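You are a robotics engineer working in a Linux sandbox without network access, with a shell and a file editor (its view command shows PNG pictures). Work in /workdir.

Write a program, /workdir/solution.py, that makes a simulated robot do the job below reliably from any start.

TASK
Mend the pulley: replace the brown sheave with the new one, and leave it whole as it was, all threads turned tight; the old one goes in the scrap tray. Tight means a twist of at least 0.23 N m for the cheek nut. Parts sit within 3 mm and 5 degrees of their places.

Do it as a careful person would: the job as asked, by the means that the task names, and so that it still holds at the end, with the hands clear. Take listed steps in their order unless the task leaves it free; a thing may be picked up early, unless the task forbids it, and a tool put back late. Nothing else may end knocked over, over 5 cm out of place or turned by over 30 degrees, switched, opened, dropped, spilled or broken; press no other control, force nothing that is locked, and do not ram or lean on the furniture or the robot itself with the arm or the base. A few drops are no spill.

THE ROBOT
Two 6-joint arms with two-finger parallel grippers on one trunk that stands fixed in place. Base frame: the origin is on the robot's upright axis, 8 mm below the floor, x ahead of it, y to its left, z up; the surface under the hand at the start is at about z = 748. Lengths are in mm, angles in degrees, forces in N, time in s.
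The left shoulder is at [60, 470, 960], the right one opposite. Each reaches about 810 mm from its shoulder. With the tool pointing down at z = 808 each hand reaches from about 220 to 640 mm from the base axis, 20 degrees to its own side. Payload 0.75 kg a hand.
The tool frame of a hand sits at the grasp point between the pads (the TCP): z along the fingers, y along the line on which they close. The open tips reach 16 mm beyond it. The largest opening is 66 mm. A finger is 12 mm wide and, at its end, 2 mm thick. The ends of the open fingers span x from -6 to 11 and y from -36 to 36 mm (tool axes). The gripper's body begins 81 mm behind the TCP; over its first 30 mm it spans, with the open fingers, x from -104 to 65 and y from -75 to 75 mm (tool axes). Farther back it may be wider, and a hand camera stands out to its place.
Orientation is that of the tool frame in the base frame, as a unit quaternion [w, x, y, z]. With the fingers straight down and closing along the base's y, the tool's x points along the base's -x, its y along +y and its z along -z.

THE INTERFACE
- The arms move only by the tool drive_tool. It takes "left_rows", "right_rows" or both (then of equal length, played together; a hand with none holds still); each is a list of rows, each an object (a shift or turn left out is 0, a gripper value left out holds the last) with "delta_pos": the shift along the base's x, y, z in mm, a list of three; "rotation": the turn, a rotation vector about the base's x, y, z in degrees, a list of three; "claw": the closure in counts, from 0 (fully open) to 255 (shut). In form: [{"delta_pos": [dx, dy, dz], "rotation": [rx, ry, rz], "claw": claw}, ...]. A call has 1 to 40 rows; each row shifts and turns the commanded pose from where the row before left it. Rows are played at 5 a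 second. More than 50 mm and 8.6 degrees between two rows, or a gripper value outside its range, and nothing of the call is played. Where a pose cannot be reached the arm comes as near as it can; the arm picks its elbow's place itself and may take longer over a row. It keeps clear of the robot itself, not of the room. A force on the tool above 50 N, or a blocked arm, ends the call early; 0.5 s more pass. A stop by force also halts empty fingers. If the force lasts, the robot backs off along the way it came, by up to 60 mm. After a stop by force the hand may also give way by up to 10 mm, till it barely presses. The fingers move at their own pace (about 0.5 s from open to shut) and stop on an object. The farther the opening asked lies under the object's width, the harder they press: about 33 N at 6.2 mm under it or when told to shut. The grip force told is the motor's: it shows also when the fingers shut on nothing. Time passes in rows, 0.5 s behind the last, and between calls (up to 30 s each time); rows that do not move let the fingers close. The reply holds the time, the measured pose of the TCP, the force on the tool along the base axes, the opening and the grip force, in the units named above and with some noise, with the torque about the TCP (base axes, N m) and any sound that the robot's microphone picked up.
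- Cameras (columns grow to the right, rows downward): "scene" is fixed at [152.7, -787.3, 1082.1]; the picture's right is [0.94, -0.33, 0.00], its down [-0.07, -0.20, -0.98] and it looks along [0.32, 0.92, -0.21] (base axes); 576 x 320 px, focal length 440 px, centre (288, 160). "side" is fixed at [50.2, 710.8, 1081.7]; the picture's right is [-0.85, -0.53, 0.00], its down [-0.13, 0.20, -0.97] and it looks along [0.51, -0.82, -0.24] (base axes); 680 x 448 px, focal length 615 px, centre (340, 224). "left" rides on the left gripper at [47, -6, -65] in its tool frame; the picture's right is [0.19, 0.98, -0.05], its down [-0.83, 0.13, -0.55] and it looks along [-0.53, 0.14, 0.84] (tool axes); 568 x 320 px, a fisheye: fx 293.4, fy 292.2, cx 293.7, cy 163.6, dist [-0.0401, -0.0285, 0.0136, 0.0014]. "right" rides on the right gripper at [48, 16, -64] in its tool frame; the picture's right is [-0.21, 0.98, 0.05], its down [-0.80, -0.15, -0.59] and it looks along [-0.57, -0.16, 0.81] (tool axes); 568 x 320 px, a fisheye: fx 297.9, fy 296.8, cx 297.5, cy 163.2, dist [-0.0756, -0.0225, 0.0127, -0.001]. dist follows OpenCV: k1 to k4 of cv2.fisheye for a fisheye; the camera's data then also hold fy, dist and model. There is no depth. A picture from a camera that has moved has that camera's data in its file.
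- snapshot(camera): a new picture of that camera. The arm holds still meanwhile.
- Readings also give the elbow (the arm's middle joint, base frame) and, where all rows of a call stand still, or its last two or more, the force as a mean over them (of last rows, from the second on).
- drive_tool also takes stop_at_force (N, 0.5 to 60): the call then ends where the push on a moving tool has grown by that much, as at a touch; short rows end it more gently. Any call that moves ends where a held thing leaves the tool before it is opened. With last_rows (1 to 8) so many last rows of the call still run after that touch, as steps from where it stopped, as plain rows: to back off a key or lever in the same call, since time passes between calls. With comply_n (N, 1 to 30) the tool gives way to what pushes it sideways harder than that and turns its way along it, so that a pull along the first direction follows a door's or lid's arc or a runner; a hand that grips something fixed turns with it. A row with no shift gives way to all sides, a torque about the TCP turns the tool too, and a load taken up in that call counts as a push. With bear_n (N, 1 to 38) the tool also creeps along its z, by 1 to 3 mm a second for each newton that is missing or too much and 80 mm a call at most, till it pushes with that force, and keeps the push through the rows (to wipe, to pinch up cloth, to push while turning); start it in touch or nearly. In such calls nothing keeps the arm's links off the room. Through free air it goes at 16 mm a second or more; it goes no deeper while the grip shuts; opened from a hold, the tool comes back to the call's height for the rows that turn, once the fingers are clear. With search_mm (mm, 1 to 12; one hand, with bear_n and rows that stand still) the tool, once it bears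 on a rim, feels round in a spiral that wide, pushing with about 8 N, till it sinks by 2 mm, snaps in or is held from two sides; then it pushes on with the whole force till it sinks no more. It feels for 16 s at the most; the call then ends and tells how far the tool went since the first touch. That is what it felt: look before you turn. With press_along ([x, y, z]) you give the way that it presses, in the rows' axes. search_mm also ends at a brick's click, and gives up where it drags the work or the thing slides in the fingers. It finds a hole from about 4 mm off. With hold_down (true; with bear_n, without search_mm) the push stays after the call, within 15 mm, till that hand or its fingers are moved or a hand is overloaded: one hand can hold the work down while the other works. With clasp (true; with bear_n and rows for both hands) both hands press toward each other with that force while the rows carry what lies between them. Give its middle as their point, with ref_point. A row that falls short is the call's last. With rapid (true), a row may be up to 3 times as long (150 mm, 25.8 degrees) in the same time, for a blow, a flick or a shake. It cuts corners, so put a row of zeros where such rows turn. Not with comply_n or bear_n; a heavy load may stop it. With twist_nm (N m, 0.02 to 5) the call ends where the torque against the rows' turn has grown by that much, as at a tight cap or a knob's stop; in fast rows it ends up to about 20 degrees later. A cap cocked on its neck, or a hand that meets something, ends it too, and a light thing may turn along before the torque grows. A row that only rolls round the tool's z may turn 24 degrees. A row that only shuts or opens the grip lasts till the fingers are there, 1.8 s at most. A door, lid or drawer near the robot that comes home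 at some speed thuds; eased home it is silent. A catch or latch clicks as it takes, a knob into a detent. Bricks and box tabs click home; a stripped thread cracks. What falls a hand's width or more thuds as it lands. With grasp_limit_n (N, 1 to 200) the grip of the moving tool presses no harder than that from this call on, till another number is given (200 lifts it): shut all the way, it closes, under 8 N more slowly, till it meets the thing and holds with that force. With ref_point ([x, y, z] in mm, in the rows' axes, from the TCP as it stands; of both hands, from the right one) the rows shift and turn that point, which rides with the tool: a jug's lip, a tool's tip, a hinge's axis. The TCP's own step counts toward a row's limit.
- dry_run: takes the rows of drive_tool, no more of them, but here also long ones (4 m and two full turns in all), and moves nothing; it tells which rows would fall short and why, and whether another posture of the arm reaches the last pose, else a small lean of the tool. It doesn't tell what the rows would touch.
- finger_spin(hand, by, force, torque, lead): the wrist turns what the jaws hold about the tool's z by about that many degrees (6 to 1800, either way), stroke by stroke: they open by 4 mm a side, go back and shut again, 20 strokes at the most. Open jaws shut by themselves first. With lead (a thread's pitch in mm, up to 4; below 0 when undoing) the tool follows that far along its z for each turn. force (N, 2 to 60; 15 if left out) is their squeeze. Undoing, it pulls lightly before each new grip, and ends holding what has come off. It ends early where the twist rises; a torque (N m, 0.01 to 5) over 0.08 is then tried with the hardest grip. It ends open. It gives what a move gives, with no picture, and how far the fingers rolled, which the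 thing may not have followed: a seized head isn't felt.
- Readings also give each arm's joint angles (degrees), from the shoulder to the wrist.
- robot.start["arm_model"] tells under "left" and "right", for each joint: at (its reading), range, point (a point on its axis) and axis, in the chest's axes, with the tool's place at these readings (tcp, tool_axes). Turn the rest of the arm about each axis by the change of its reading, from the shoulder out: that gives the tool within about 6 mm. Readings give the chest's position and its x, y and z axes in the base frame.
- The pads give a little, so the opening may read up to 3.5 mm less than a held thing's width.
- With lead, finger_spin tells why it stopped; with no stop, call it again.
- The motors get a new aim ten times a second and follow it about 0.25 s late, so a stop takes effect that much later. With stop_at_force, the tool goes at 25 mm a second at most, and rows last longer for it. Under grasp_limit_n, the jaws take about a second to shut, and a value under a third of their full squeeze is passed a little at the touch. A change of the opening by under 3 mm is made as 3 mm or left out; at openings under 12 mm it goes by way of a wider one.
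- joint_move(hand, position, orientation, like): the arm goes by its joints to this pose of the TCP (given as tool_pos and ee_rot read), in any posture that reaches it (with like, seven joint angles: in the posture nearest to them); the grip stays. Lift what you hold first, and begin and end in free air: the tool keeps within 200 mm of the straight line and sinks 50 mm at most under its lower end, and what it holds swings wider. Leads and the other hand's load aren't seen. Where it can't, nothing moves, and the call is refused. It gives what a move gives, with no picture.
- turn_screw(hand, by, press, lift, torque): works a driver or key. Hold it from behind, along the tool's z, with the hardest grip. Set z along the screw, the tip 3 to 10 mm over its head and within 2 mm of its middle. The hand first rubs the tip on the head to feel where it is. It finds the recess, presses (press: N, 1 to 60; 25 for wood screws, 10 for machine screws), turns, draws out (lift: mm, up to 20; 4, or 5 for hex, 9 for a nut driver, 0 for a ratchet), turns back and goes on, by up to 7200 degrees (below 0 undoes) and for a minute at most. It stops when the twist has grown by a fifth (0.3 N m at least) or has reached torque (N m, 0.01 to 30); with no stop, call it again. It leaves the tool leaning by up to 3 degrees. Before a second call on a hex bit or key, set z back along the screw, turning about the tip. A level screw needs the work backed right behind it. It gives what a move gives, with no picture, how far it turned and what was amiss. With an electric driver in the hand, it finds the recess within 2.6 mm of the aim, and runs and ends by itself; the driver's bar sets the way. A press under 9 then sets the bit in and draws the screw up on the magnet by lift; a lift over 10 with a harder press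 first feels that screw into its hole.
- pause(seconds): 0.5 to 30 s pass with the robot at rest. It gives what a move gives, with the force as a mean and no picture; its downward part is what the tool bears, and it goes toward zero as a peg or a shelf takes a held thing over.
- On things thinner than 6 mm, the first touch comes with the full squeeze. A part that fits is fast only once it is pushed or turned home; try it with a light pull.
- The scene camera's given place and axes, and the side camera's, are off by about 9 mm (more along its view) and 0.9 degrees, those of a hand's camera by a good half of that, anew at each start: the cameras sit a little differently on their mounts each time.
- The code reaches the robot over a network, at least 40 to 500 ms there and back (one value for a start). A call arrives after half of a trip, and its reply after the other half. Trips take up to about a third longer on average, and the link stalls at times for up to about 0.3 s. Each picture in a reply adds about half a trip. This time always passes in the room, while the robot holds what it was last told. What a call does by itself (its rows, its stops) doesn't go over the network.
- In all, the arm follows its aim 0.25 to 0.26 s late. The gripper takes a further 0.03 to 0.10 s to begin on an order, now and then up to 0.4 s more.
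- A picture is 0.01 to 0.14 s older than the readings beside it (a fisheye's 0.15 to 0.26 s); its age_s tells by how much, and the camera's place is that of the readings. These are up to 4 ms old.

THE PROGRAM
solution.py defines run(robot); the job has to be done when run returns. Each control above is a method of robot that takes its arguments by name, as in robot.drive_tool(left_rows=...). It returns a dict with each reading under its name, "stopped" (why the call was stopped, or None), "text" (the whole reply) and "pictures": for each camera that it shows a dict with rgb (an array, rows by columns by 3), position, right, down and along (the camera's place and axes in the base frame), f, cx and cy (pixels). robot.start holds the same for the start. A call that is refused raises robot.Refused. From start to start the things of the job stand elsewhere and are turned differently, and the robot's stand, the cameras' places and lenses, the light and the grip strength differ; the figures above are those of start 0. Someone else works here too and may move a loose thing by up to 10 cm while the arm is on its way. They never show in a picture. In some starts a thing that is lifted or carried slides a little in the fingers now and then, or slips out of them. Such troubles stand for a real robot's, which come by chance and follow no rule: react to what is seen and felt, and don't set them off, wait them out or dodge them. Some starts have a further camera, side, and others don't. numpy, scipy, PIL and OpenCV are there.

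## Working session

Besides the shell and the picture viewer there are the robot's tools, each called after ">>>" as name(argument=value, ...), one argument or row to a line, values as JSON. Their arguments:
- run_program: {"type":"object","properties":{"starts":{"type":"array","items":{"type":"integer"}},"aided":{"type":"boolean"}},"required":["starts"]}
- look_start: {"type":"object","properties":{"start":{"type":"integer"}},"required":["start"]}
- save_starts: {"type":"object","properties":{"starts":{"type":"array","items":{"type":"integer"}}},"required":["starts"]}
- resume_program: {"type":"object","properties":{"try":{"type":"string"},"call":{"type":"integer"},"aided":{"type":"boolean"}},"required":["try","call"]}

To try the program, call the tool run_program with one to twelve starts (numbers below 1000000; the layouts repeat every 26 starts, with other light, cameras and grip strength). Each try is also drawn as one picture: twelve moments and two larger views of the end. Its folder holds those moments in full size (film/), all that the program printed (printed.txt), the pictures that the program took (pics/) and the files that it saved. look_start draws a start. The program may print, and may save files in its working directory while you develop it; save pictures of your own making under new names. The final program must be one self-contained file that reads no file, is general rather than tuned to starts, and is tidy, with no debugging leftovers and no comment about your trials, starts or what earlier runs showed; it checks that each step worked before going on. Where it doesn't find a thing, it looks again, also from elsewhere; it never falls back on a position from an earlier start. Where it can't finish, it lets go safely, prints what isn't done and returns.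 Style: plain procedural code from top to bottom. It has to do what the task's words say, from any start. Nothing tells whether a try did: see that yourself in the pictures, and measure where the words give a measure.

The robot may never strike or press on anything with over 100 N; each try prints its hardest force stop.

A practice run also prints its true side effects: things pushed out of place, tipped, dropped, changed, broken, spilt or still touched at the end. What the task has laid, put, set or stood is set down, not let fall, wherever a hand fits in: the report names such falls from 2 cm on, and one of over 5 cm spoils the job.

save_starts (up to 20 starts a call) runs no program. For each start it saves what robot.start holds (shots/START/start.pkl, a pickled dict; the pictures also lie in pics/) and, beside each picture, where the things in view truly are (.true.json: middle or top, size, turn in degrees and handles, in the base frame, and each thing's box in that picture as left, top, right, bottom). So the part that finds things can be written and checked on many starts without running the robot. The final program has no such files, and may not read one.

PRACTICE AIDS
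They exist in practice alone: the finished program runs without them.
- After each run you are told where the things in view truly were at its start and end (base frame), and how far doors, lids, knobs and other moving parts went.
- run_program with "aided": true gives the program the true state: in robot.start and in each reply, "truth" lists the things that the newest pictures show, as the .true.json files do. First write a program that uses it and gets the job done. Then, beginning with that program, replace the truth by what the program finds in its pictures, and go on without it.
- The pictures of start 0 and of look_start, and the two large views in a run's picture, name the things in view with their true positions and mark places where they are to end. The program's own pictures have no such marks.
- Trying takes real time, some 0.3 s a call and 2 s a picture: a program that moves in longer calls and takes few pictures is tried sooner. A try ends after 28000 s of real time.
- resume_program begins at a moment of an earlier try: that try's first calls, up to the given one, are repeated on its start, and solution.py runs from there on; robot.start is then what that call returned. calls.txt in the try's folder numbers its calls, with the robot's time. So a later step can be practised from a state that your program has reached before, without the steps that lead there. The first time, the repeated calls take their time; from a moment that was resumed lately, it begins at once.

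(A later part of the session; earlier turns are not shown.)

```bash
cd /workdir && cat src/c_cal.py src/d_parts.py
```

```text
# ---------------------------------------------------------------- calibration

def place_camera(views):
    """Find roughly where the camera sits on its bracket from the outline of the fingers."""
    hand = views[0]["hand"]
    steps = np.arange(-11, 11.1)
    place, axes = ARMS[hand]["bracket"]
    shifts = np.stack(np.meshgrid(steps, steps, 2 * steps), -1).reshape(-1, 1, 3) @ axes.T
    score = 0
    for view in views:
        outline = finger_outline(view["opening"])
        shade = np.log(cv2.GaussianBlur(view["image"], (0, 0), 1.0) + 16)
        across = 4 * edge_lines(view, (place, axes), outline, np.zeros(3), np.eye(3))[2]
        pixels = project(view, outline[:, :3], (place + shifts, axes))
        step = sample(shade, pixels + across) - sample(shade, pixels - across)
        score = score + (np.minimum(length(step), 0.4) + np.clip(step[..., 0] - step[..., 2], -0.2, 0.2)).sum(1)
    ARMS[hand]["skew"] = np.r_[shifts[score.argmax(), 0], 0, 0, 0]


def adjust(views, guesses):
    """Fit the arms' zero errors, their cameras' seats and the pulley's pose to views of the whole pulley."""
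    whole = [dict(view, open=np.ones_like(view["open"])) for view in views]
    origin = np.median([guess["pos"] for guess in guesses], 0)
    yaw = bearing(sum(guess["rot"][:, 0] for guess in guesses))
    cheeks = [find_edges(v, camera(v), CHEEK, g["pos"], g["rot"], 2, YELLOW) for v, g in zip(views, guesses)]
    x = np.concatenate([np.r_[arm["zero"], arm["skew"]] for arm in ARMS.values()] + [np.zeros(4)])
    slack = ([0.5, 0.3, 0.4] + [2] * 3 + [5] * 3 + [0.4] * 3) * 2 + [50] * 4

    def pose(x):
        for arm, own in zip(ARMS.values(), x[:24].reshape(2, 2, 6)):
            arm["zero"], arm["skew"] = own
        return origin + x[24:27], turn([0, 0, yaw + x[27]])

    def misses(x):
        pos, rot = pose(x)
        return np.concatenate(
            [edge_misses(v, camera(v), e, pos, rot) for v, e in zip(views + views, cheeks)]
            + [edge_misses(v, mount(v["hand"]), e, np.zeros(3), np.eye(3)) for v, e in zip(views, fingers)])

    for reach, widths in ((7, (150, 50, 20, 8)), (5, (8, 5)), (3, (4, 3)), (2, (2.5,))):
        fingers = [find_edges(v, mount(v["hand"]), finger_outline(v["opening"]), np.zeros(3), np.eye(3), reach)
                   for v in whole]
        for width in widths:
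            x = solve(misses, x, slack, width)
        pos, rot = pose(x)
        for view in views:
            mask_fingers(view)
        solids = pos + CHEEK[:, :3] @ rot.T, drum(pos, 28, 53), drum(pos + SPAN * rot[:, 0], 14, 53)
        cheeks = [find_edges(v, camera(v), CHEEK, pos, rot, reach // 2 + 1, BRIGHT) for v in views]
        cheeks += [find_edges(behind(v, *solids), camera(v), LOWER_CHEEK, pos, rot, reach // 2 + 1, YELLOW) for v in views]
    return pos, rot


def viewpoint(hand, target, distance, swing=0.0, tilt=(0.0, 0.0)):
    """A tool pose that shows the target above the fingers, leaning outward as far as the reach demands."""
    out = outward(hand, target)
    for lean in range(0, 50, 2):
        rot = turn(tilt[1] * heading(out) - (lean + tilt[0]) * heading(out + 90)) @ grip_axes(out + swing)
        pos, sight = target - 8 * rot[:, 0], rot @ [-0.36, 0, 1]
        pos = pos - sight * max(distance, (W["clear"] - pos[2]) / max(-sight[2], 0.4))
        if stretch(hand, pos, rot) < REACH:
            break
    return pos, rot


def peer(hand, target, distance, swing=0.0, tilt=(0.0, 0.0), opening=66.0):
    """Take a picture of a place from about that distance."""
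    travel(hand, *viewpoint(hand, target, distance, swing, tilt), W["clear"], opening)
    return look(hand)


def withdraw(hand):
    """Take a hand up and out to its own side."""
    pos = ARMS[hand]["point"][1] + [270, 0, 50]
    pos[1] = 0.7 * pos[1] + (W["pulley"][0][1] - 40 if "pulley" in W else 0)
    if length(tool(hand)[0] - pos) > 30:
        travel(hand, pos, grip_axes(outward(hand, pos)), W["clear"] + 20)


def take_turn(hand):
    withdraw(other_hand(hand))


def cheek_in(view, centre, radius, yaws, rises):
    """The pose of the upper cheek in one view, or None."""
    found = search(view, CHEEK, centre + np.outer(rises, UP), radius, yaws, [20, 20, 15, 3, 3, 10], BRIGHT)
    return next((guess for guess in found if guess["score"] > 0.6 and guess["rot"][2, 2] > np.cos(11 * RAD)), None)


def view_pulley(hand, guess):
    """Look at the pulley from several sides; returns the views that show it, each with its pose."""
    take_turn(hand)
    views, seen = [], []
    for k, (distance, swing, tilt, opening) in enumerate(CALIBRATION_VIEWS):
        views.append(peer(hand, guess["pos"] + 32 * guess["rot"][:, 0], distance, swing, tilt, opening))
        found = cheek_in(views[-1], guess["pos"], 60, bearing(guess["rot"][:, 0]) + np.arange(-8, 9, 4), (-12, 0, 12))
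        if found:
            seen.append((views[-1], found))
            guess = dict(found, pos=np.median([g["pos"] for _, g in seen], 0))
            W["clear"] = guess["pos"][2] + 70
        note('view', hand, k, found and (found["score"], found["pos"].round()))  #dev
        if len(seen) < (k + 1) // 2:
            return []
    place_camera(views)
    shift = ARMS[hand]["skew"][:3]
    return [(view, fit([view], CHEEK, g["pos"] + tool_in(view)[1] @ shift, g["rot"], [9] * 3 + [2] * 3, BRIGHT, 4))
            for view, g in seen]


def calibrate():
    """Find the pulley, then calibrate both arms on it."""
    start = W["robot"].start
    views = [make_view(hand, start["pictures"][hand]) for hand in ARMS]
    middle = np.array([430, 0, BENCH + 82])
    for x, y in ((470, 70), (430, 170), (520, 110), (350, 60)):
        W["clear"] = middle[2] + 120
        for hand, side in (("left", 1), ("right", -1)):
            take_turn(hand)
            views.append(peer(hand, np.array([x, side * y, middle[2]]), 170, 25 * side))
        found = [cheek_in(view, middle, 300, np.arange(0, 360, 6), (-36, -24, -12, 0, 12, 24)) for view in views]
        for guess in sorted(filter(None, found), key=lambda guess: -guess["score"])[:2]:
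            note('guess', guess["score"], guess["pos"])  #dev
            W["clear"] = middle[2] + 120
            near = nearest_hand(guess["pos"] + SPAN / 2 * guess["rot"][:, 0])
            first = view_pulley(near, guess)
            second = first and view_pulley(other_hand(near), max((g for _, g in first), key=lambda g: g["score"]))
            if second:
                views, guesses = map(list, zip(*first, *second))
                pos, rot = adjust(views, guesses)
                check = fit(views, CHEEK, pos, rot, [0.01] * 6, BRIGHT, 2)
                note('calibrated', len(views), check["match"], pos, bearing(rot[:, 0]), *[np.r_[a["zero"], a["skew"]].round(1) for a in ARMS.values()])  #dev
                if check["match"] > 0.6:
                    W.update(pulley=(pos, rot), table=pos[2] - 82, clear=pos[2] + 55, views=views)
                    return True
            for arm in ARMS.values():
                arm.update(zero=np.zeros(6), skew=np.zeros(6))
        views = []
    return False
# ---------------------------------------------------------------- finding the parts

def add_part(name, kind, x, z):
    """A part is on the "pulley", on the "bench", in the "tray", in the "hand", "astray" or "lost"."""
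    W["parts"].append(dict(KINDS[kind], name=name, kind=kind, seat=np.array([x, 0.0, z]), where="pulley"))
    W["parts"][-1]["pose"] = seat_of(W["parts"][-1])
    return W["parts"][-1]


def seat_of(part):
    pos, rot = W["pulley"]
    return pos + rot @ part["seat"], rot


def pose_of(part):
    return seat_of(part) if part["where"] == "pulley" else part["pose"]


def placed(blocks, pos, rot):
    return [(pos + rot @ top, rot, *sizes) for top, *sizes in blocks]


def blocks_of(part, pose):
    return placed([((x, 0, 0), (0, 0), radius, part["height"]) for x, radius in part["feet"]], *pose)


def obstacles(skip=None):
    blocks = placed(FRAME, *W["pulley"]) + (placed(TRAY_BLOCKS, *W["tray"]) if "tray" in W else [])
    for part in W["parts"]:
        if part is not skip and part["where"] not in ("hand", "lost"):
            blocks += blocks_of(part, pose_of(part))
    return blocks


def gap(block, points):
    """How far points lie to the side of a block."""
    top, rot, half, radius, _ = block
    return length(np.maximum(abs((points - top)[..., :2] @ rot[:2, :2]) - half, 0)) - radius


def unhidden(view, height, skip=None, least=1):
    """A view without the round things, from the radius least on, that stand above a height."""
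    return behind(view, *[drum(top, radius, min(depth, top[2] - height)) for top, _, _, radius, depth in obstacles(skip)
                          if radius >= least and top[2] > height + 3])


def see_pulley(view, radius):
    """Bring the pulley's pose up to date from a view; tells whether it was seen."""
    pos, rot = W["pulley"]
    closed = W["cheek"]["where"] == "pulley"
    outline, depth, tint = (CHEEK, 0, BRIGHT) if closed else (np.vstack([LOWER_CHEEK, POSTS]), 53, None)
    view = unhidden(view, pos[2] - depth, least=14)
    starts = [(pos - depth * UP, rot)]
    starts += candidates([view], CHEEK, starts[0][0], radius, bearing(rot[:, 0]) + np.arange(-32, 33, 4), tint)
    best = max((fit([view], outline, p + depth * UP, r, [8, 8, 0.3, 0.01, 0.01, 4], tint, 6) for p, r in starts),
               key=lambda guess: guess["score"])
    note('pulley', view["hand"], best["match"], best["seen"], best["pos"] - pos, turn_of(best["rot"] @ rot.T)[2])  #dev
    if best["match"] < 0.55 or best["seen"] < 0.25:
        return False
    W["pulley"] = np.r_[best["pos"][:2], pos[2]], turn([0, 0, bearing(best["rot"][:, 0])])
    return True


def check_pulley(hand):
    """Look where the pulley is now; returns the view that shows it."""
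    take_turn(hand)
    for distance, swing, radius in ((100, 0, 30), (190, 0, 130), (190, 70, 130), (190, -70, 130)):
        pos, rot = W["pulley"]
        target = pos + rot @ [32, 0, 0 if W["cheek"]["where"] == "pulley" else -35]
        swing += wrap(bearing(rot[:, 1]) - outward(hand, target), 180)
        view = peer(hand, target, distance, swing)
        if see_pulley(view, radius):
            return view
    raise RuntimeError("the pulley is no longer to be seen in its jig")


def see_tray(view, centre, radius):
    """The best fit of the scrap tray in a view, or None."""
    centres = [np.r_[centre[:2], W["table"] + 29 + level] for level in (BOARD, 0)]
    for guess in search(view, TRAY, centres, radius, range(0, 180, 6), [20, 20, 0.3, 0.01, 0.01, 10], RED, 4):
        inside, outside = (mean_tint(view, guess["pos"] + TRAY[:, :3] @ guess["rot"].T * k, RED) for k in (0.7, 1.4))
        if guess["score"] > 0.48 and inside > outside + 0.2:
            return guess
    return None


def is_other(part, guess):
    """Whether a pose belongs to another part than this one."""
    return any(length(guess["pos"] - pose_of(other)[0]) < 7 for other in W["parts"]
               if other is not part and other["where"] not in ("hand", "lost"))


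def sightings(view, part, centre, radius, levels):
    """Likely poses of a loose part that lies about so high above the bench, the best first."""
    found = []
    for z in W["table"] + part["height"] + np.array(levels):
        found += search(unhidden(view, z, part), part["outline"], [np.r_[centre[:2], z]], radius, part["yaws"],
                        [10, 10, 4, 3, 3, 10])
    found = [guess for guess in found if guess["match"] > part["least"] and guess["seen"] > 0.4 and not is_other(part, guess)]
    return sorted(found, key=lambda guess: -guess["score"])


def see_part(view, part, radius):
    """Bring a loose part's pose up to date from a view; tells whether it was seen.

    The part is taken to lie flat on the nearest surface unless a free pose fits clearly better.
    """
    pos, rot = part["pose"]
    view, outline = unhidden(view, pos[2], part), part["outline"]
    starts = [(pos, rot)] + [(pos, turn(tilt) @ rot) for tilt in ring(12, 4)]
    starts += candidates([view], outline, pos, radius, part["yaws"], count=3)
    best = max((fit([view], outline, *start, [10, 10, 4, 3, 3, 10]) for start in starts), key=lambda guess: guess["score"])
    floors = [W["table"], W["table"] + BOARD] + [block[0][2] for block in obstacles(part) if gap(block, best["pos"]) < 0]
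    drop = min(np.array(floors) + part["height"] - best["pos"][2], key=abs)
    _free = best  #dev
    if abs(drop) < 5:
        sight = best["pos"] - camera(view)[0]
        flat = fit([view], outline, best["pos"] + drop * sight / sight[2], turn([0, 0, bearing(best["rot"][:, 0])]),
                   [5, 5, 0.5, 0.01, 0.01, 5], reach=5)
        best = flat if flat["match"] > max(best["match"] - 0.15, part["least"]) else best
    note('part', part["name"], view["hand"], radius, best["match"], best["seen"], (best["pos"] - pos).round(1), best["rot"][:2, 2].round(2), _free["match"], drop)  #dev
    if best["match"] < part["least"] or best["seen"] < 0.4 or is_other(part, best):
        return False
    part["pose"] = best["pos"], best["rot"]
    return True


def check_part(hand, part, radius, swings=(-40, 40, 0)):
    """Look for a loose part near its last pose, from several sides if need be."""
    pos, rot = part["pose"]
    return any(see_part(peer(hand, pos + rot @ part["grip"], 90, swing), part, radius) for swing in swings)


def lookouts(near):
    """Places on the bench to look at, with the hand to do it, the nearest first."""
    grid = [np.array([x, y, W["table"]]) for x in (320, 440, 560) for y in range(-450, 451, 150)]
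    places = [np.r_[near[:2], W["table"]]] * 2 + sorted(grid, key=lambda place: length(place - near))
    return [(nearest_hand(place), place, (-50, 50)[k % 2]) for k, place in enumerate(places)]


def on_post(part):
    """Look whether a sheave, the divider or the cheek is at its seat."""
    hand = nearest_hand(seat_of(part)[0])
    take_turn(hand)
    slack = [3, 3, 3, 0.3, 0.3, 2] if part["kind"] == "cheek" else [0.7, 0.7, 3, 0.3, 0.3, 0.01]
    for swing in (0, 70, -70):
        pos, rot = seat_of(part)
        view = peer(hand, pos + 25 * rot[:, 0], 100, swing + wrap(bearing(rot[:, 1]) - outward(hand, pos), 180))
        see_pulley(view, 10)
        pos, rot = seat_of(part)
        view = unhidden(view, pos[2], part)
        guess = max((fit([view], part["outline"], pos + z * UP, rot, slack, reach=5) for z in (0, -8, 8)),
                    key=lambda guess: guess["score"])
        note('seated', part["name"], guess["match"], guess["seen"], (guess["pos"] - pos).round(1))  #dev
        if guess["match"] > 0.5 and abs(guess["pos"][2] - pos[2]) < 3:
            return True
    return False


def brownness(sheave):
    """How brown the topmost sheave on the post is."""
    view = check_pulley(nearest_hand(seat_of(sheave)[0]))
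    top = seat_of(sheave)[0]
    note('brown', mean_tint(unhidden(view, top[2]), top + ring(20, 24), BROWN))  #dev
    return mean_tint(unhidden(view, top[2]), top + ring(20, 24), BROWN)


def lies_in(part):
    """Whether a loose part lies in the tray, clear on the bench, or astray on the jig."""
    top = part["pose"][0]
    pos, rot = W["tray"]
    if all(abs((top - pos) @ rot)[:2] < (38, 28)) and top[2] < pos[2] + 5:
        return "tray"
    jig = placed(FRAME, *W["pulley"])[0]
    return "bench" if all(gap(jig, top) > radius for top, _, _, radius, _ in blocks_of(part, part["pose"])) else "astray"


def hunt(part):
    """Look all over the bench for a part, beginning where it was last."""
    for hand, place, swing in lookouts(part["pose"][0]):
        take_turn(hand)
        view = peer(hand, place, 190, swing)
        found = sightings(view, part, place, 170, (0, BOARD, 24)) + sightings(view, part, W["pulley"][0], 130, (40, 55, 70, 82))
        tried = []
        for guess in sorted(found, key=lambda guess: -guess["score"]):
            near = nearest_hand(guess["pos"])
            if len(tried) > 1 or range_of(near, guess["pos"]) > RANGE + 60 or any(length(guess["pos"] - t) < 25 for t in tried):
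                continue
            note('hunt', part["name"], guess["score"], guess["pos"])  #dev
            tried.append(guess["pos"])
            part["pose"] = guess["pos"], guess["rot"]
            take_turn(near)
            if check_part(near, part, 12, (-40, -100)) and check_part(near, part, 6, (40, 100)):
                part["where"] = lies_in(part)
                return
    raise RuntimeError(f"the {part['name']} was not found")


def find_tray():
    """Look where the scrap tray is now, beginning where it was last; returns the view that shows it."""
    for hand, place, swing in lookouts(W.get("tray", W["pulley"])[0]):
        take_turn(hand)
        view = peer(hand, place, 200, swing)
        guess = see_tray(view, place, 200)
        note('tray', guess and (guess["score"], guess["pos"].round(), bearing(guess["rot"][:, 0])))  #dev
        if guess:
            W["tray"] = guess["pos"], guess["rot"]
            return view
    raise RuntimeError("the scrap tray was not found")


def map_bench(views):
    """A map of how much clutter the views show at each place of the bench."""
    pos, rot = W["pulley"]
    pulley = np.vstack([drum(pos + 12 * UP, 33, 69), drum(pos + rot @ [SPAN, 0, 12], 18, 69)])
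    edges, wood, weights = 0.003, 0, 0.01
    for view in views:
        view = behind(view, pulley, drum(pos + rot @ [SPAN + 44, 0, -22], 26, 14))
        places, colours, visible = plan_view(view, np.r_[pos[:2], W["table"] + 5], 400, 2)
        weight = cv2.erode(np.float32(visible), np.ones((5, 5))) * (300 / length(camera(view)[0] - places)) ** 4
        shade = cv2.GaussianBlur(np.log(colours + 16), (0, 0), 1.0)
        edges = edges + weight * np.minimum(length(np.concatenate(np.gradient(shade, axis=(0, 1)), -1)), 0.3)
        wood = wood + weight * tint_of(colours, BROWN)
        weights = weights + weight
    wood = wood / weights
    W["places"] = places
    bare = wood > 0.45 * np.median(wood[weights > 0.1])
    W["clutter"] = np.float32(np.where(bare, np.maximum(edges / weights - 0.03, 0), 0.3))


def free_spot(part, hands):
    """A clear pose on the bench for a part, within reach of these hands and away from the spots kept for others."""
    pos, seated = seat_of(part)
    places = W["places"]
    blocks = obstacles(part)
    blocks += [block for p in W["parts"] if p is not part and "spot" in p for block in blocks_of(p, p["spot"])]
    room = np.min([gap(block, places) for block in blocks], 0)
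    crowding = []
    for _, radius in part["feet"]:
        crowding.append(np.maximum(22 + radius - room, 0) ** 2 / 5)
        for margin, weight in ((0, 300), (8, 100), (24, 20)):
            disc = cv2.getStructuringElement(cv2.MORPH_ELLIPSE, (radius + margin + 1,) * 2)
            crowding[-1] += weight * cv2.dilate(W["clutter"], disc)
    options = []
    for yaw in range(-45, 46, 15) if part["kind"] == "cheek" else [0]:
        rot = turn([0, 0, yaw]) @ seated
        cost = length(places - pos) / 40 + np.maximum(places[..., 0] - pos[0] - 20, 0) / 8 + abs(yaw) / 15
        cost += np.max([sample(np.float32(each), (places + x * rot[:, 0] - places[0, 0])[..., :2] / 2)
                        for each, (x, _) in zip(crowding, part["feet"])], 0)
        for hand in hands:
            far = range_of(hand, places + rot @ part["grip"])
            cost += np.maximum(far - 500, 0) / 15 + np.maximum(far - RANGE + 25, 0) + np.maximum(320 - far, 0) / 3
        options.append((cost.min(), places[np.unravel_index(cost.argmin(), cost.shape)], rot))
    _, spot, rot = min(options, key=lambda option: option[0])
    note('spot', part["name"], spot, _, turn_of(rot @ seated.T)[2])  #dev
    return np.r_[spot[:2], W["table"] + part["height"]], rot


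def survey(new):
    """Look over the bench for the new sheave, the scrap tray and free room."""
    pos, rot = W["pulley"]
    middle = np.r_[(pos + 32 * rot[:, 0])[:2], W["table"]]
    views = []
    for hand, side in (("left", 1), ("right", -1)):
        take_turn(hand)
        views += [peer(hand, middle + [x, side * y, 0], 220, side * swing)
                  for x, y, swing in ((-120, 50, -50), (-70, 240, 10), (60, 280, 10))]
    map_bench(W.pop("views") + views)
    trays = list(filter(None, (see_tray(view, middle, 400) for view in views)))
    if trays:
        best = max(trays, key=lambda guess: guess["score"])
        W["tray"] = best["pos"], best["rot"]
    else:
        find_tray()
    found = [guess for view in views for guess in sightings(view, new, middle, 400, (0, BOARD))
             if range_of(nearest_hand(guess["pos"]), guess["pos"]) < RANGE and guess["score"] > 0.7]
    if found:
        best = max(found, key=lambda guess: guess["score"])
        new.update(pose=(best["pos"], best["rot"]), where="bench")
    else:
        new["pose"] = middle, rot
        hunt(new)
```

```bash
cd /workdir && cat src/e_hands.py src/f_nuts.py src/g_main.py
```

```text
# ---------------------------------------------------------------- taking and putting

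def hand_points(hand, opening):
    """Points on the fingers, the gripper's body and the camera, in the tool frame."""
    slices = np.array([[[x, side * (opening / 2 + y), z] for side in (-1, 1) for x in np.linspace(*xs, 3)
                        for y in np.linspace(*ys, 3)] for z, xs, ys in FINGER])
    body = np.meshgrid(np.linspace(-104, 65, 12), np.linspace(-75, 75, 11), -81)
    housing = np.stack(np.meshgrid(*[(-20, 0, 20)] * 2, (-20, 8)), -1) + mount(hand)[0]
    return np.vstack([a.reshape(-1, 3) for a in (np.linspace(slices[:-1], slices[1:], 4), np.stack(body, -1), housing)])


def pose_cost(hand, pos, axes, points, blocks):
    """How awkward a tool pose is: by reach, by the wrist's roll, by uneven jaws and by what the hand comes near."""
    roll = abs(wrap(bearing(-axes[:, 0]) - outward(hand, pos)))
    cost = max(stretch(hand, pos, axes) - REACH, 0) + roll / 25 + max(roll - 150, 0) * 5 + 80 * abs(axes[2, 1])
    points = pos + points @ axes.T
    for block in blocks:
        cost += 3 * max(5 - np.maximum(gap(block, points), points[:, 2] - block[0][2]).min(), 0)
    return cost


def grip_place(part, pose, axes):
    """Where the TCP has to be to grip a part in this pose with these tool axes."""
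    pos, rot = pose
    lowest = (np.array([[-4.3, 0, 17], [5.5, 0, 17]]) @ axes.T @ rot[:, 2]).min()
    return pos + rot @ part["grip"] - axes @ [3, 0, (lowest + part["depth"]) / (axes[:, 2] @ rot[:, 2])]


def plan_grip(hand, part, source, goal):
    """Tool axes with which to grip a part so that both its present pose and its goal are handy."""
    points, blocks = hand_points(hand, part["open"]), obstacles(part)
    options = []
    for lean in range(0, 40, 3):
        grips = [grip_axes(yaw, lean) for yaw in range(0, 360, part["period"])]
        here, there = np.array([[pose_cost(hand, grip_place(part, pose, pose[1] @ grip), pose[1] @ grip, points, blocks)
                                 for grip in grips] for pose in (source, goal)])
        costs = here + (there if part["period"] == 180 else there.min()) + lean / 2
        options.append((costs.min(), source[1] @ grips[costs.argmin()]))
    return min(options, key=lambda option: option[0])[1]


def carry_pose(part, pos, rot):
    """The tool pose that gives the held part this pose."""
    axes = rot @ part["hold"][1].T
    return pos - axes @ part["hold"][0], axes


def held_pose(part, pos, axes):
    return pos + axes @ part["hold"][0], axes @ part["hold"][1]


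def holds(hand, part):
    return abs(ARMS[hand]["opening"] + 1 - part["width"]) < 3


def see_hold(hand, part):
    """Look how the part lies between the fingers; returns the view of what lies round it."""
    view = look(hand)
    place, axes = tool_in(view)
    pos, rot = held_pose(part, place, axes)
    pivot = pos + rot @ part["grip"]
    starts = [(pos + rot @ [x, 0, z], rot) for x in (0, -3, 3) for z in (0, -4, -8)]
    starts += [(pivot - tilted @ part["grip"] - z * UP, tilted)
               for tilted in (rot @ turn([0, tilt, 0]) for tilt in (-24, -12, 12, 24)) for z in (0, 6)]
    best = max((fit([view], part["outline"], *start, [4, 0.5, 2, 0.7, 3, 0.7]) for start in starts),
               key=lambda guess: guess["score"] - length(guess["pos"] - pos) / 60 - length(turn_of(guess["rot"] @ rot.T)) / 120)
    note('hold', part["name"], best["match"], best["seen"], (best["pos"] - pos) @ rot, turn_of(rot.T @ best["rot"]), ARMS[hand]["opening"])  #dev
    if best["match"] > 0.5:
        pos, rot = best["pos"], best["rot"]
        part["hold"] = (pos - place) @ axes, axes.T @ rot
    return behind(view, np.vstack([drum(top, radius, depth) for top, _, _, radius, depth in blocks_of(part, (pos, rot))]))


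def sink(hand, pos, axes, floor):
    """Go down toward pos in short steps until something bears the hand or it is floor above pos."""
    press = 0.0
    above = tool(hand)[0][2] - pos[2]
    while above > floor and press < 3:
        if play(hand, [posture(hand, pos + (above - 3) * UP, axes)], press=press):
            break
        gain, above = above - (tool(hand)[0][2] - pos[2]), tool(hand)[0][2] - pos[2]
        press = np.clip(press + (3 - gain) / 2.5, -1, 3 if gain < 0.7 else 2.5)
    note('  sink', (tool(hand)[0] - pos).round(1), press)  #dev
    return above


def thread_on(hand, part, pos, axes):
    """Lower a held part over its post, feeling round where it catches.

    A nut that rests on top of its stud is only a little too high, so it is felt round in any doubt.
    """
    above = sink(hand, pos, axes, -5)
    doubt = part["kind"] == "nut" and above > 0
    centre = pos
    for radius in (1.0, 1.8, 2.6, 3.5, 5.0, 2.0, 3.5):
        if above < 2.2 and (radius > 4 or not doubt) or not holds(hand, part):
            break
        play(hand, [posture(hand, centre + above * UP + radius * heading(a), axes) for a in range(0, 406, 45)], press=2)
        note('  wiggle', radius, (tool(hand)[0] - pos).round(1))  #dev
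        if tool(hand)[0][2] - pos[2] < above - 1.5:
            centre = np.r_[tool(hand)[0][:2], pos[2]]
            above, doubt = sink(hand, centre, axes, -5), False


def let_go(hand, part, where):
    pos, rot = held_pose(part, *tool(hand))
    part.update(pose=(pos, turn([0, 0, bearing(rot[:, 0])])), where=where)
    play(hand, [joints(hand), part["open"], None])


def take(hand, part, goal):
    """Pick a part up with a grip that also suits its goal; tells whether it is in the hand."""
    take_turn(hand)
    loose = part["where"] != "pulley"
    if loose and not check_part(hand, part, 25):
        part["where"] = "lost"
        return False
    source = part["pose"] if loose or part["kind"] == "nut" else seat_of(part)
    axes = plan_grip(hand, part, source, goal)
    hover = (part["depth"] - min(part["grip"][2], -6) + 12) * UP
    travel(hand, grip_place(part, source, axes) + hover + 12 * UP, axes, W["clear"], part["open"])
    if loose:
        move(hand, grip_place(part, source, axes) + hover, axes, 3.0, 12)
        if not see_part(look(hand), part, 10):
            return False
        source = part["pose"]
        if part["period"] > 15:
            axes = turn(-wrap(bearing(-axes[:, 0] @ source[1]), part["period"]) * source[1][:, 2]) @ axes
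    place = grip_place(part, source, axes)
    move(hand, place + hover, axes, 1.0, 12)
    move(hand, place + 4 * UP, axes, 2.0, 7)
    move(hand, place, axes, 0.7, 4)
    miss = tool(hand)[0] - place
    if length(miss[:2]) < 3 and -1.8 < miss[2] < min(part["depth"], 3.5):
        play(hand, [13.0 if part["kind"] == "nut" else SHUT, None])
    note('take', part["name"], hand, miss.round(1), ARMS[hand]["opening"], 'lean', np.arccos(-axes[2, 2]) / RAD, 'roll', ARMS[hand]["q"][5])  #dev
    if not holds(hand, part):
        play(hand, [part["open"]])
        return False
    place, axes = tool(hand)
    rot = source[1] @ turn([0, 0, wrap(bearing(-axes[:, 0] @ source[1]), 180)])
    offset = (source[0] + source[1] @ part["grip"] - place) @ axes * [1, 0, 1] - rot @ part["grip"] @ axes
    part.update(hold=(offset, axes.T @ rot), pose=source, where="hand", hand=hand)
    play(hand, line(hand, joints(hand), np.r_[place[:2], W["clear"]], axes, 15 if loose else 6))
    return True


def rests(hand, part, height, where):
    """Whether the held part has come down far enough to be let go."""
    lowest, highest = {"pulley": (-4, 2.4), "bench": (-6, 13), "tray": (-13, 13)}[where]
    felt = held_pose(part, *tool(hand))[0][2] - height
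    if where == "pulley" or not lowest < felt < highest:
        see_hold(hand, part)
    pos, rot = held_pose(part, *tool(hand))
    above = felt if abs(pos[2] - height - felt) < 2 else pos[2] - height
    note('put', part["name"], where, above, felt, np.arccos(rot[2, 2]) / RAD, W["reply"]["clock"])  #dev
    return lowest < above < highest and (where != "pulley" or rot[2, 2] > np.cos(9 * RAD))


def put(hand, part, goal, where):
    """Carry the held part to its goal and lower it; it is let go only if it rests at the right height."""
    pos, rot = goal
    points, blocks = hand_points(hand, part["open"]), obstacles()
    rot = min((turn([0, 0, yaw]) @ rot for yaw in range(0, 1 if part["kind"] == "cheek" else 360, 10)),
              key=lambda rot: pose_cost(hand, *carry_pose(part, pos, rot), points, blocks))
    entry = {"pulley": W["pulley"][0][2] + 12 + part["height"] - pos[2], "bench": 10, "tray": 26}[where]
    place, axes = carry_pose(part, pos, rot)
    if holds(hand, part):
        travel(hand, place + (entry + 16) * UP, axes, W["clear"])
    for _ in range(3 if where == "pulley" else 1):
        if not holds(hand, part):
            break
        view = see_hold(hand, part)
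        if where == "pulley" and part["kind"] == "nut" and see_pulley(view, 3):
            pos = goal_of(part, where, [hand])[0]
        place, axes = carry_pose(part, pos, rot)
        move(hand, place + (entry + 4) * UP, axes, 0.6 if where == "pulley" else 2.0, 6)
        if holds(hand, part) and where == "pulley":
            thread_on(hand, part, place, axes)
        elif holds(hand, part):
            sink(hand, place, axes, -14)
        if holds(hand, part) and rests(hand, part, pos[2], where):
            return let_go(hand, part, where)
        if holds(hand, part):
            move(hand, place + (entry + 16) * UP, axes, 4.0, 6)
    if not holds(hand, part):
        return let_go(hand, part, "lost")
    W["clutter"][length((W["places"] - pos)[..., :2]) < 25] = 0.3


def goal_of(part, where, hands):
    if where == "tray":
        return W["tray"][0] + (part["height"] - 26) * UP, W["tray"][1]
    if where == "pulley":
        pos, rot = seat_of(part)
        return pos + (THREAD * UP if part["kind"] == "nut" else 0), rot
    return part.pop("spot", None) or free_spot(part, hands)


def confirm(part):
    """Look whether a part is where it was let go, and search for it if it isn't."""
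    if part["where"] == "tray":
        see_part(find_tray(), part, 15)
        part["where"] = lies_in(part)
    elif part["where"] == "bench" and not check_part(part["hand"], part, 15):
        part["where"] = "lost"
    if part["where"] in ("pulley", "lost"):
        taken = any(p["where"] == "pulley" and all(p["seat"] == part["seat"]) for p in W["parts"] if p is not part)
        part["where"] = "pulley"
        if taken or not (see_nut if part["kind"] == "nut" else on_post)(part):
            part["where"] = "lost"
            hunt(part)


def lay_down(part):
    """Free the hand of a part that would not go to its place."""
    for _ in range(4):
        if part["where"] == "hand":
            put(part["hand"], part, free_spot(part, [part["hand"]]), "bench")
    if part["where"] == "hand":
        sink(part["hand"], *carry_pose(part, *free_spot(part, [part["hand"]])), -14)
        let_go(part["hand"], part, "lost")


def bring(part, aim):
    """Bring a part onto the pulley, onto the bench or into the tray, by way of the bench where one arm can't."""
    for _ in range(12):
        if part["where"] == "lost":
            confirm(part)
        if part["where"] == aim:
            return
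        here = pose_of(part)[0] + pose_of(part)[1] @ part["grip"]
        where, goal = aim, goal_of(part, aim, [nearest_hand(here)])
        there = goal[0] + goal[1] @ part["grip"]
        hand = nearest_hand(here, there)
        if range_of(hand, np.array([here, there])).max() > RANGE:
            hand, where, goal = nearest_hand(here), "bench", free_spot(part, list(ARMS))
        if "pulley" in (part["where"], where):
            check_pulley(hand)
        if where == "tray":
            find_tray()
        if where != "bench":
            goal = goal_of(part, where, [hand])
        if take(hand, part, goal):
            put(hand, part, goal, where)
            lay_down(part)
            confirm(part)
        elif part["where"] == "pulley":
            confirm(part)
    raise RuntimeError(f"the {part['name']} could not be brought to the {aim}")
# ---------------------------------------------------------------- the nuts

def stroke_plan(hand, nut):
    """The longest stroke that the reach allows, with the outward slant and the lean that it takes."""
    need = range_of(hand, seat_of(nut)[0]) - REACH + 5
    slant = np.clip(need / 3.5, 0, 4)
    need -= 3.5 * slant
    sweep = 240 if need <= 0.5 else 120 if need < 31 else 60
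    return sweep, slant, 0 if sweep > 180 else np.arcsin(min(need / 213 / np.cos(sweep / 2 * RAD), 0.45)) / RAD


def nut_grip(hand, nut, height, yaw):
    """The tool pose at this yaw round a nut that stands so high above its seat."""
    pos, rot = seat_of(nut)
    _, slant, lean = stroke_plan(hand, nut)
    axes = turn(-slant * heading(outward(hand, pos) + 90)) @ grip_axes(yaw, lean)
    return grip_place(nut, (pos + (np.clip(height, 0, THREAD) + 0.7) * UP, rot), axes), axes


def arc(hand, nut, heights, yaws, step=None):
    step = step or (24 if stroke_plan(hand, nut)[0] > 180 else 15)
    count = int(abs(yaws[1] - yaws[0]) / step - 0.01) + 2
    return [posture(hand, *nut_grip(hand, nut, *each))
            for each in zip(np.linspace(*heights, count), np.linspace(*yaws, count))][1:]


def see_nut(nut):
    """How high a nut stands above its seat and the yaw of its flats, or None if it isn't on its stud."""
    hand = nearest_hand(seat_of(nut)[0])
    check_pulley(hand)
    pos = seat_of(nut)[0]
    found = []
    for swing in (-50, 50, 0, 100, -100):
        view = peer(hand, pos, 50, swing)
        cheek = fit([view], CHEEK, *W["pulley"], [1, 1, 0.3, 0.01, 0.01, 0.3], BRIGHT, 4)
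        seat = cheek["pos"] + cheek["rot"] @ nut["seat"]
        found += [fit([view], HEXAGON, seat + height * UP, turn([0, 0, yaw]), [0.2, 0.2, 3, 0.01, 0.01, 15], reach=5)
                  for height in (0, 3, 6, 9, 12) for yaw in (0, 20, 40)]
        best = max(found, key=lambda guess: guess["score"])
        note('nut', nut["name"], swing, *[(g["score"], g["pos"][2] - pos[2], bearing(g["rot"][:, 0]) % 60) for g in [max(found[-15:], key=lambda guess: guess["score"])]])  #dev
        if best["score"] > (0.85 if swing == -50 else 0.65):
            tell('cheek nut')  #dev
            nut["pose"] = np.r_[pos[:2], best["pos"][2]], best["rot"]
            return best["pos"][2] - pos[2], bearing(best["rot"][:, 0])
    return None


def straddle(hand, nut, height, yaw):
    pos, axes = nut_grip(hand, nut, height, yaw)
    travel(hand, pos + 22 * UP, axes, W["clear"], AJAR)
    move(hand, pos + 12 * UP, axes, 1.0, 6)
    move(hand, pos, axes, 0.8, 5)


def undo(nut):
    """Turn a nut until it lies loose on the plain tip of its stud, where a light press keeps it."""
    hand = nearest_hand(seat_of(nut)[0])
    for attempt in range(6):
        seen = see_nut(nut)
        if not seen:
            nut["where"] = "lost"
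            return
        height, yaw = seen
        if attempt and height > THREAD - 0.7 * min(attempt, 3):
            return
        sweep = stroke_plan(hand, nut)[0]
        first, last = outward(hand, seat_of(nut)[0]) + np.array([-sweep, sweep]) / 2
        yaw = last - 48 + wrap(yaw - last + 48, 60)
        straddle(hand, nut, height, yaw)
        play(hand, [SHUT, None] + arc(hand, nut, (height, height), (yaw, last), 6) + [None])
        note('broke', joint_torques(hand)[5], ARMS[hand]["opening"], sweep)  #dev
        while height < THREAD + 1.5 * PITCH:
            higher = height + PITCH * sweep / 360
            press = 2.0 if higher > THREAD - PITCH else 0.0
            play(hand, [AJAR] + arc(hand, nut, (height, height), (last, first)) + [None], learn=0.4, rapid=True)
            _back = tool(hand)[0] - nut_grip(hand, nut, height, first)[0]  #dev
            play(hand, [LIGHT] + arc(hand, nut, (height, higher), (first, last)), press=press, rapid=True)
            note('  stroke', higher, ARMS[hand]["opening"], _back.round(1), (tool(hand)[0] - nut_grip(hand, nut, higher, last)[0]).round(1))  #dev
            height = higher
        play(hand, [AJAR])
    raise RuntimeError(f"the {nut['name']} did not come undone")


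def run_down(hand, nut, height, yaw):
    """Spin a nut down with a light grip until it is close to the cheek."""
    sweep = stroke_plan(hand, nut)[0]
    last, first = outward(hand, seat_of(nut)[0]) + np.array([-sweep, sweep]) / 2
    yaw = last + 40 + wrap(yaw - last - 40, 60)
    height = min(height, THREAD)
    straddle(hand, nut, height, yaw)
    while True:
        end = max(last, yaw - 360 * (height - 0.1) / PITCH)
        lower = height - PITCH * (yaw - end) / 360
        press = 2.0 if height > THREAD - PITCH else 0.0
        play(hand, [LIGHT] + arc(hand, nut, (height, lower), (yaw, end)), press=press, rapid=True)
        _fwd = ARMS[hand]["opening"], (tool(hand)[0] - nut_grip(hand, nut, lower, end)[0]).round(1)  #dev
        if end > last:
            break
        height, yaw = lower, first
        play(hand, [AJAR] + arc(hand, nut, (height, height), (last, first)) + [None], learn=0.4, rapid=True)
        note('  stroke', lower, *_fwd, (tool(hand)[0] - nut_grip(hand, nut, height, first)[0]).round(1))  #dev
    play(hand, [AJAR])


def twist_to(hand, nut, yaw):
    """Turn the hand round a nut to this yaw; returns the torque against a clockwise turn."""
    play(hand, [posture(hand, *nut_grip(hand, nut, 0, yaw)), None])
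    return -ARMS[hand]["torque"] @ tool(hand)[1][:, 2]


def nip_up(hand, nut, yaw):
    """Turn a nut in small steps with the hardest grip until it is tight or the fingers ride up its corners.

    Returns the greatest twist that it took, less the wrist's own friction.
    """
    last = outward(hand, seat_of(nut)[0]) - 35
    yaw = last + 40 + wrap(yaw - last - 40, 60)
    straddle(hand, nut, 0, last + 60)
    friction = np.mean([twist_to(hand, nut, last + more) for more in range(56, 35, -4)])
    flats, twists = nut["width"], [0.0]
    for _ in range(10):
        move(hand, *nut_grip(hand, nut, 0, yaw), 0.8, 5)
        play(hand, [SHUT, None])
        if not holds(hand, nut):
            break
        flats = min(flats, ARMS[hand]["opening"])
        for step in np.linspace(yaw, last, round((yaw - last) / 5) + 1)[1:]:
            twists.append(twist_to(hand, nut, step) - friction)
            if min(twists[-2:]) > 1.7 * TIGHT or ARMS[hand]["opening"] > flats + 1.2:
                note('  tight', yaw - step, friction, np.round(twists[-7:], 2), flats, ARMS[hand]["opening"])  #dev
                play(hand, [AJAR])
                return max(twists)
        note('  nip', yaw - last, friction, np.round(twists[-7:], 2), flats, ARMS[hand]["opening"])  #dev
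        yaw = last + 60
        play(hand, [AJAR] + arc(hand, nut, (0, 0), (last, yaw)), rapid=True)
    play(hand, [AJAR])
    return 0.0


def tighten(nut):
    """Put a nut on its stud, screw it down and turn it until the wrist feels well over the twist asked for."""
    for attempt in range(10):
        bring(nut, "pulley")
        hand = nearest_hand(seat_of(nut)[0])
        seen = see_nut(nut)
        if not seen:
            nut["where"] = "lost"
        elif seen[0] > min(1.2 + 0.5 * attempt, 3):
            run_down(hand, nut, *seen)
        elif nip_up(hand, nut, seen[1]) > 1.3 * TIGHT:
            return
    raise RuntimeError(f"the {nut['name']} is not tight")


# ---------------------------------------------------------------- the lifting eye

def eye_pose(angle):
    pos, rot = W["pulley"]
    return pos + SPAN * rot[:, 0], rot @ turn([0, 0, angle])


def eye_angle(hand):
    """How far the lifting eye is turned from the pulley's long axis, or None if it isn't seen."""
    check_pulley(hand)
    pivot, rot = eye_pose(0)
    target = pivot + rot @ [10, 0, -20]
    view = peer(hand, target, 110, wrap(bearing(-rot[:, 0]) - outward(hand, target)))
    see_pulley(view, 5)
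    pos, rot = W["pulley"]
    view = behind(view, pos + CHEEK[:, :3] @ rot.T, drum(pivot + 12 * UP, 14, 65))
    middle, found = EYE["outline"], []
    for pivot, axes in map(eye_pose, range(-90, 91, 5)):
        out = unit(np.cross(middle[:, 3:6], (camera(view)[0] - pivot) @ axes - middle[:, :3]))
        outline = np.vstack([np.c_[middle[:, :3] + side * EYE["bar"] * out, middle[:, 3:6], side * out, middle[:, 9]]
                             for side in (-1, 1)])
        found.append(fit([view], outline, pivot, axes, [0.5, 0.01, 0.5, 0.01, 0.01, 10], STEEL, 4))
    best = max(found, key=lambda guess: guess["score"])
    note('eye', best["match"], best["seen"], turn_of(best["rot"] @ rot.T)[2])  #dev
    tell('pulley frame', 'lifting eye')  #dev
    return turn_of(best["rot"] @ rot.T)[2] if best["score"] > 0.4 else None


def swing_eye(hand, start, end):
    """Lead the lifting eye round between loosely closed fingers."""
    poses = [eye_pose(angle) for angle in np.linspace(start, end, int(abs(end - start) / 4) + 2)]
    grip = poses[0][1].T @ plan_grip(hand, EYE, poses[0], poses[-1])
    way = [(grip_place(EYE, pose, pose[1] @ grip), pose[1] @ grip) for pose in poses]
    travel(hand, way[0][0] + 30 * UP, way[0][1], W["clear"], 66)
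    move(hand, *way[0], 3.0, 10)
    play(hand, [54.0] + [posture(hand, *pose) for pose in way])
    move(hand, *way[-1], 0.6, 4)
    play(hand, [45.5, None])
    note('  pinch', ARMS[hand]["opening"], tool(hand)[0] - way[-1][0])  #dev
    play(hand, [66.0])


def straighten_eye():
    """Bring the lifting eye back in line with the pulley if the work has swung it aside."""
    hand = nearest_hand(eye_pose(0)[0] + eye_pose(0)[1] @ EYE["grip"])
    for _ in range(6):
        angle = eye_angle(hand)
        if angle is not None and abs(angle) < 2:
            return
        if angle is not None:
            swing_eye(hand, angle, 0)
    raise RuntimeError("the lifting eye is not in line with the pulley")
# ---------------------------------------------------------------- the job

def mend():
    if not calibrate():
        raise RuntimeError("the pulley was not found")
    W["parts"] = []
    nuts = [add_part("nut by the eye", "nut", SPAN, 8), add_part("nut over the sheaves", "nut", 0, 8)]
    cheek = W["cheek"] = add_part("upper cheek", "cheek", 0, 0)
    upper = add_part("upper sheave", "sheave", 0, -5)
    divider = add_part("divider", "divider", 0, -25)
    lower = add_part("lower sheave", "sheave", 0, -33)
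    new = add_part("new sheave", "sheave", 0, -33)
    new["where"] = "lost"
    survey(new)
    lower["spot"] = free_spot(lower, list(ARMS))
    for part in (cheek, upper, divider, *nuts):
        part["spot"] = free_spot(part, [nearest_hand(seat_of(part)[0] + W["pulley"][1] @ part["grip"])])
    del lower["spot"]
    for nut in nuts:
        mark('undo')  #dev
        undo(nut)
        bring(nut, "bench")
    mark('off cheek')  #dev
    bring(cheek, "bench")
    upper_tint = brownness(upper)
    mark('off upper')  #dev
    bring(upper, "bench")
    mark('off divider')  #dev
    bring(divider, "bench")
    worn = lower if brownness(lower) > upper_tint else upper
    new["seat"] = worn["seat"]
    mark('scrap')  #dev
    bring(worn, "tray")
    for part in (lower, divider, upper, cheek):
        mark('on ' + part["name"])  #dev
        bring(new if part is worn else part, "pulley")
    for nut in nuts[::-1]:
        mark('on nut')  #dev
        tighten(nut)
    mark('eye')  #dev
    straighten_eye()
    mark('end')  #dev
    for nut in nuts: see_nut(nut)  #dev


def run(robot):
    set_up(robot)
    try:
        mend()
        print("The pulley is mended.")
    except (RuntimeError, robot.Refused) as trouble:
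        print(f"Not finished: {trouble}.")
        for part in W.get("parts", []):
            lay_down(part)
    for hand in ARMS:
        withdraw(hand)
```

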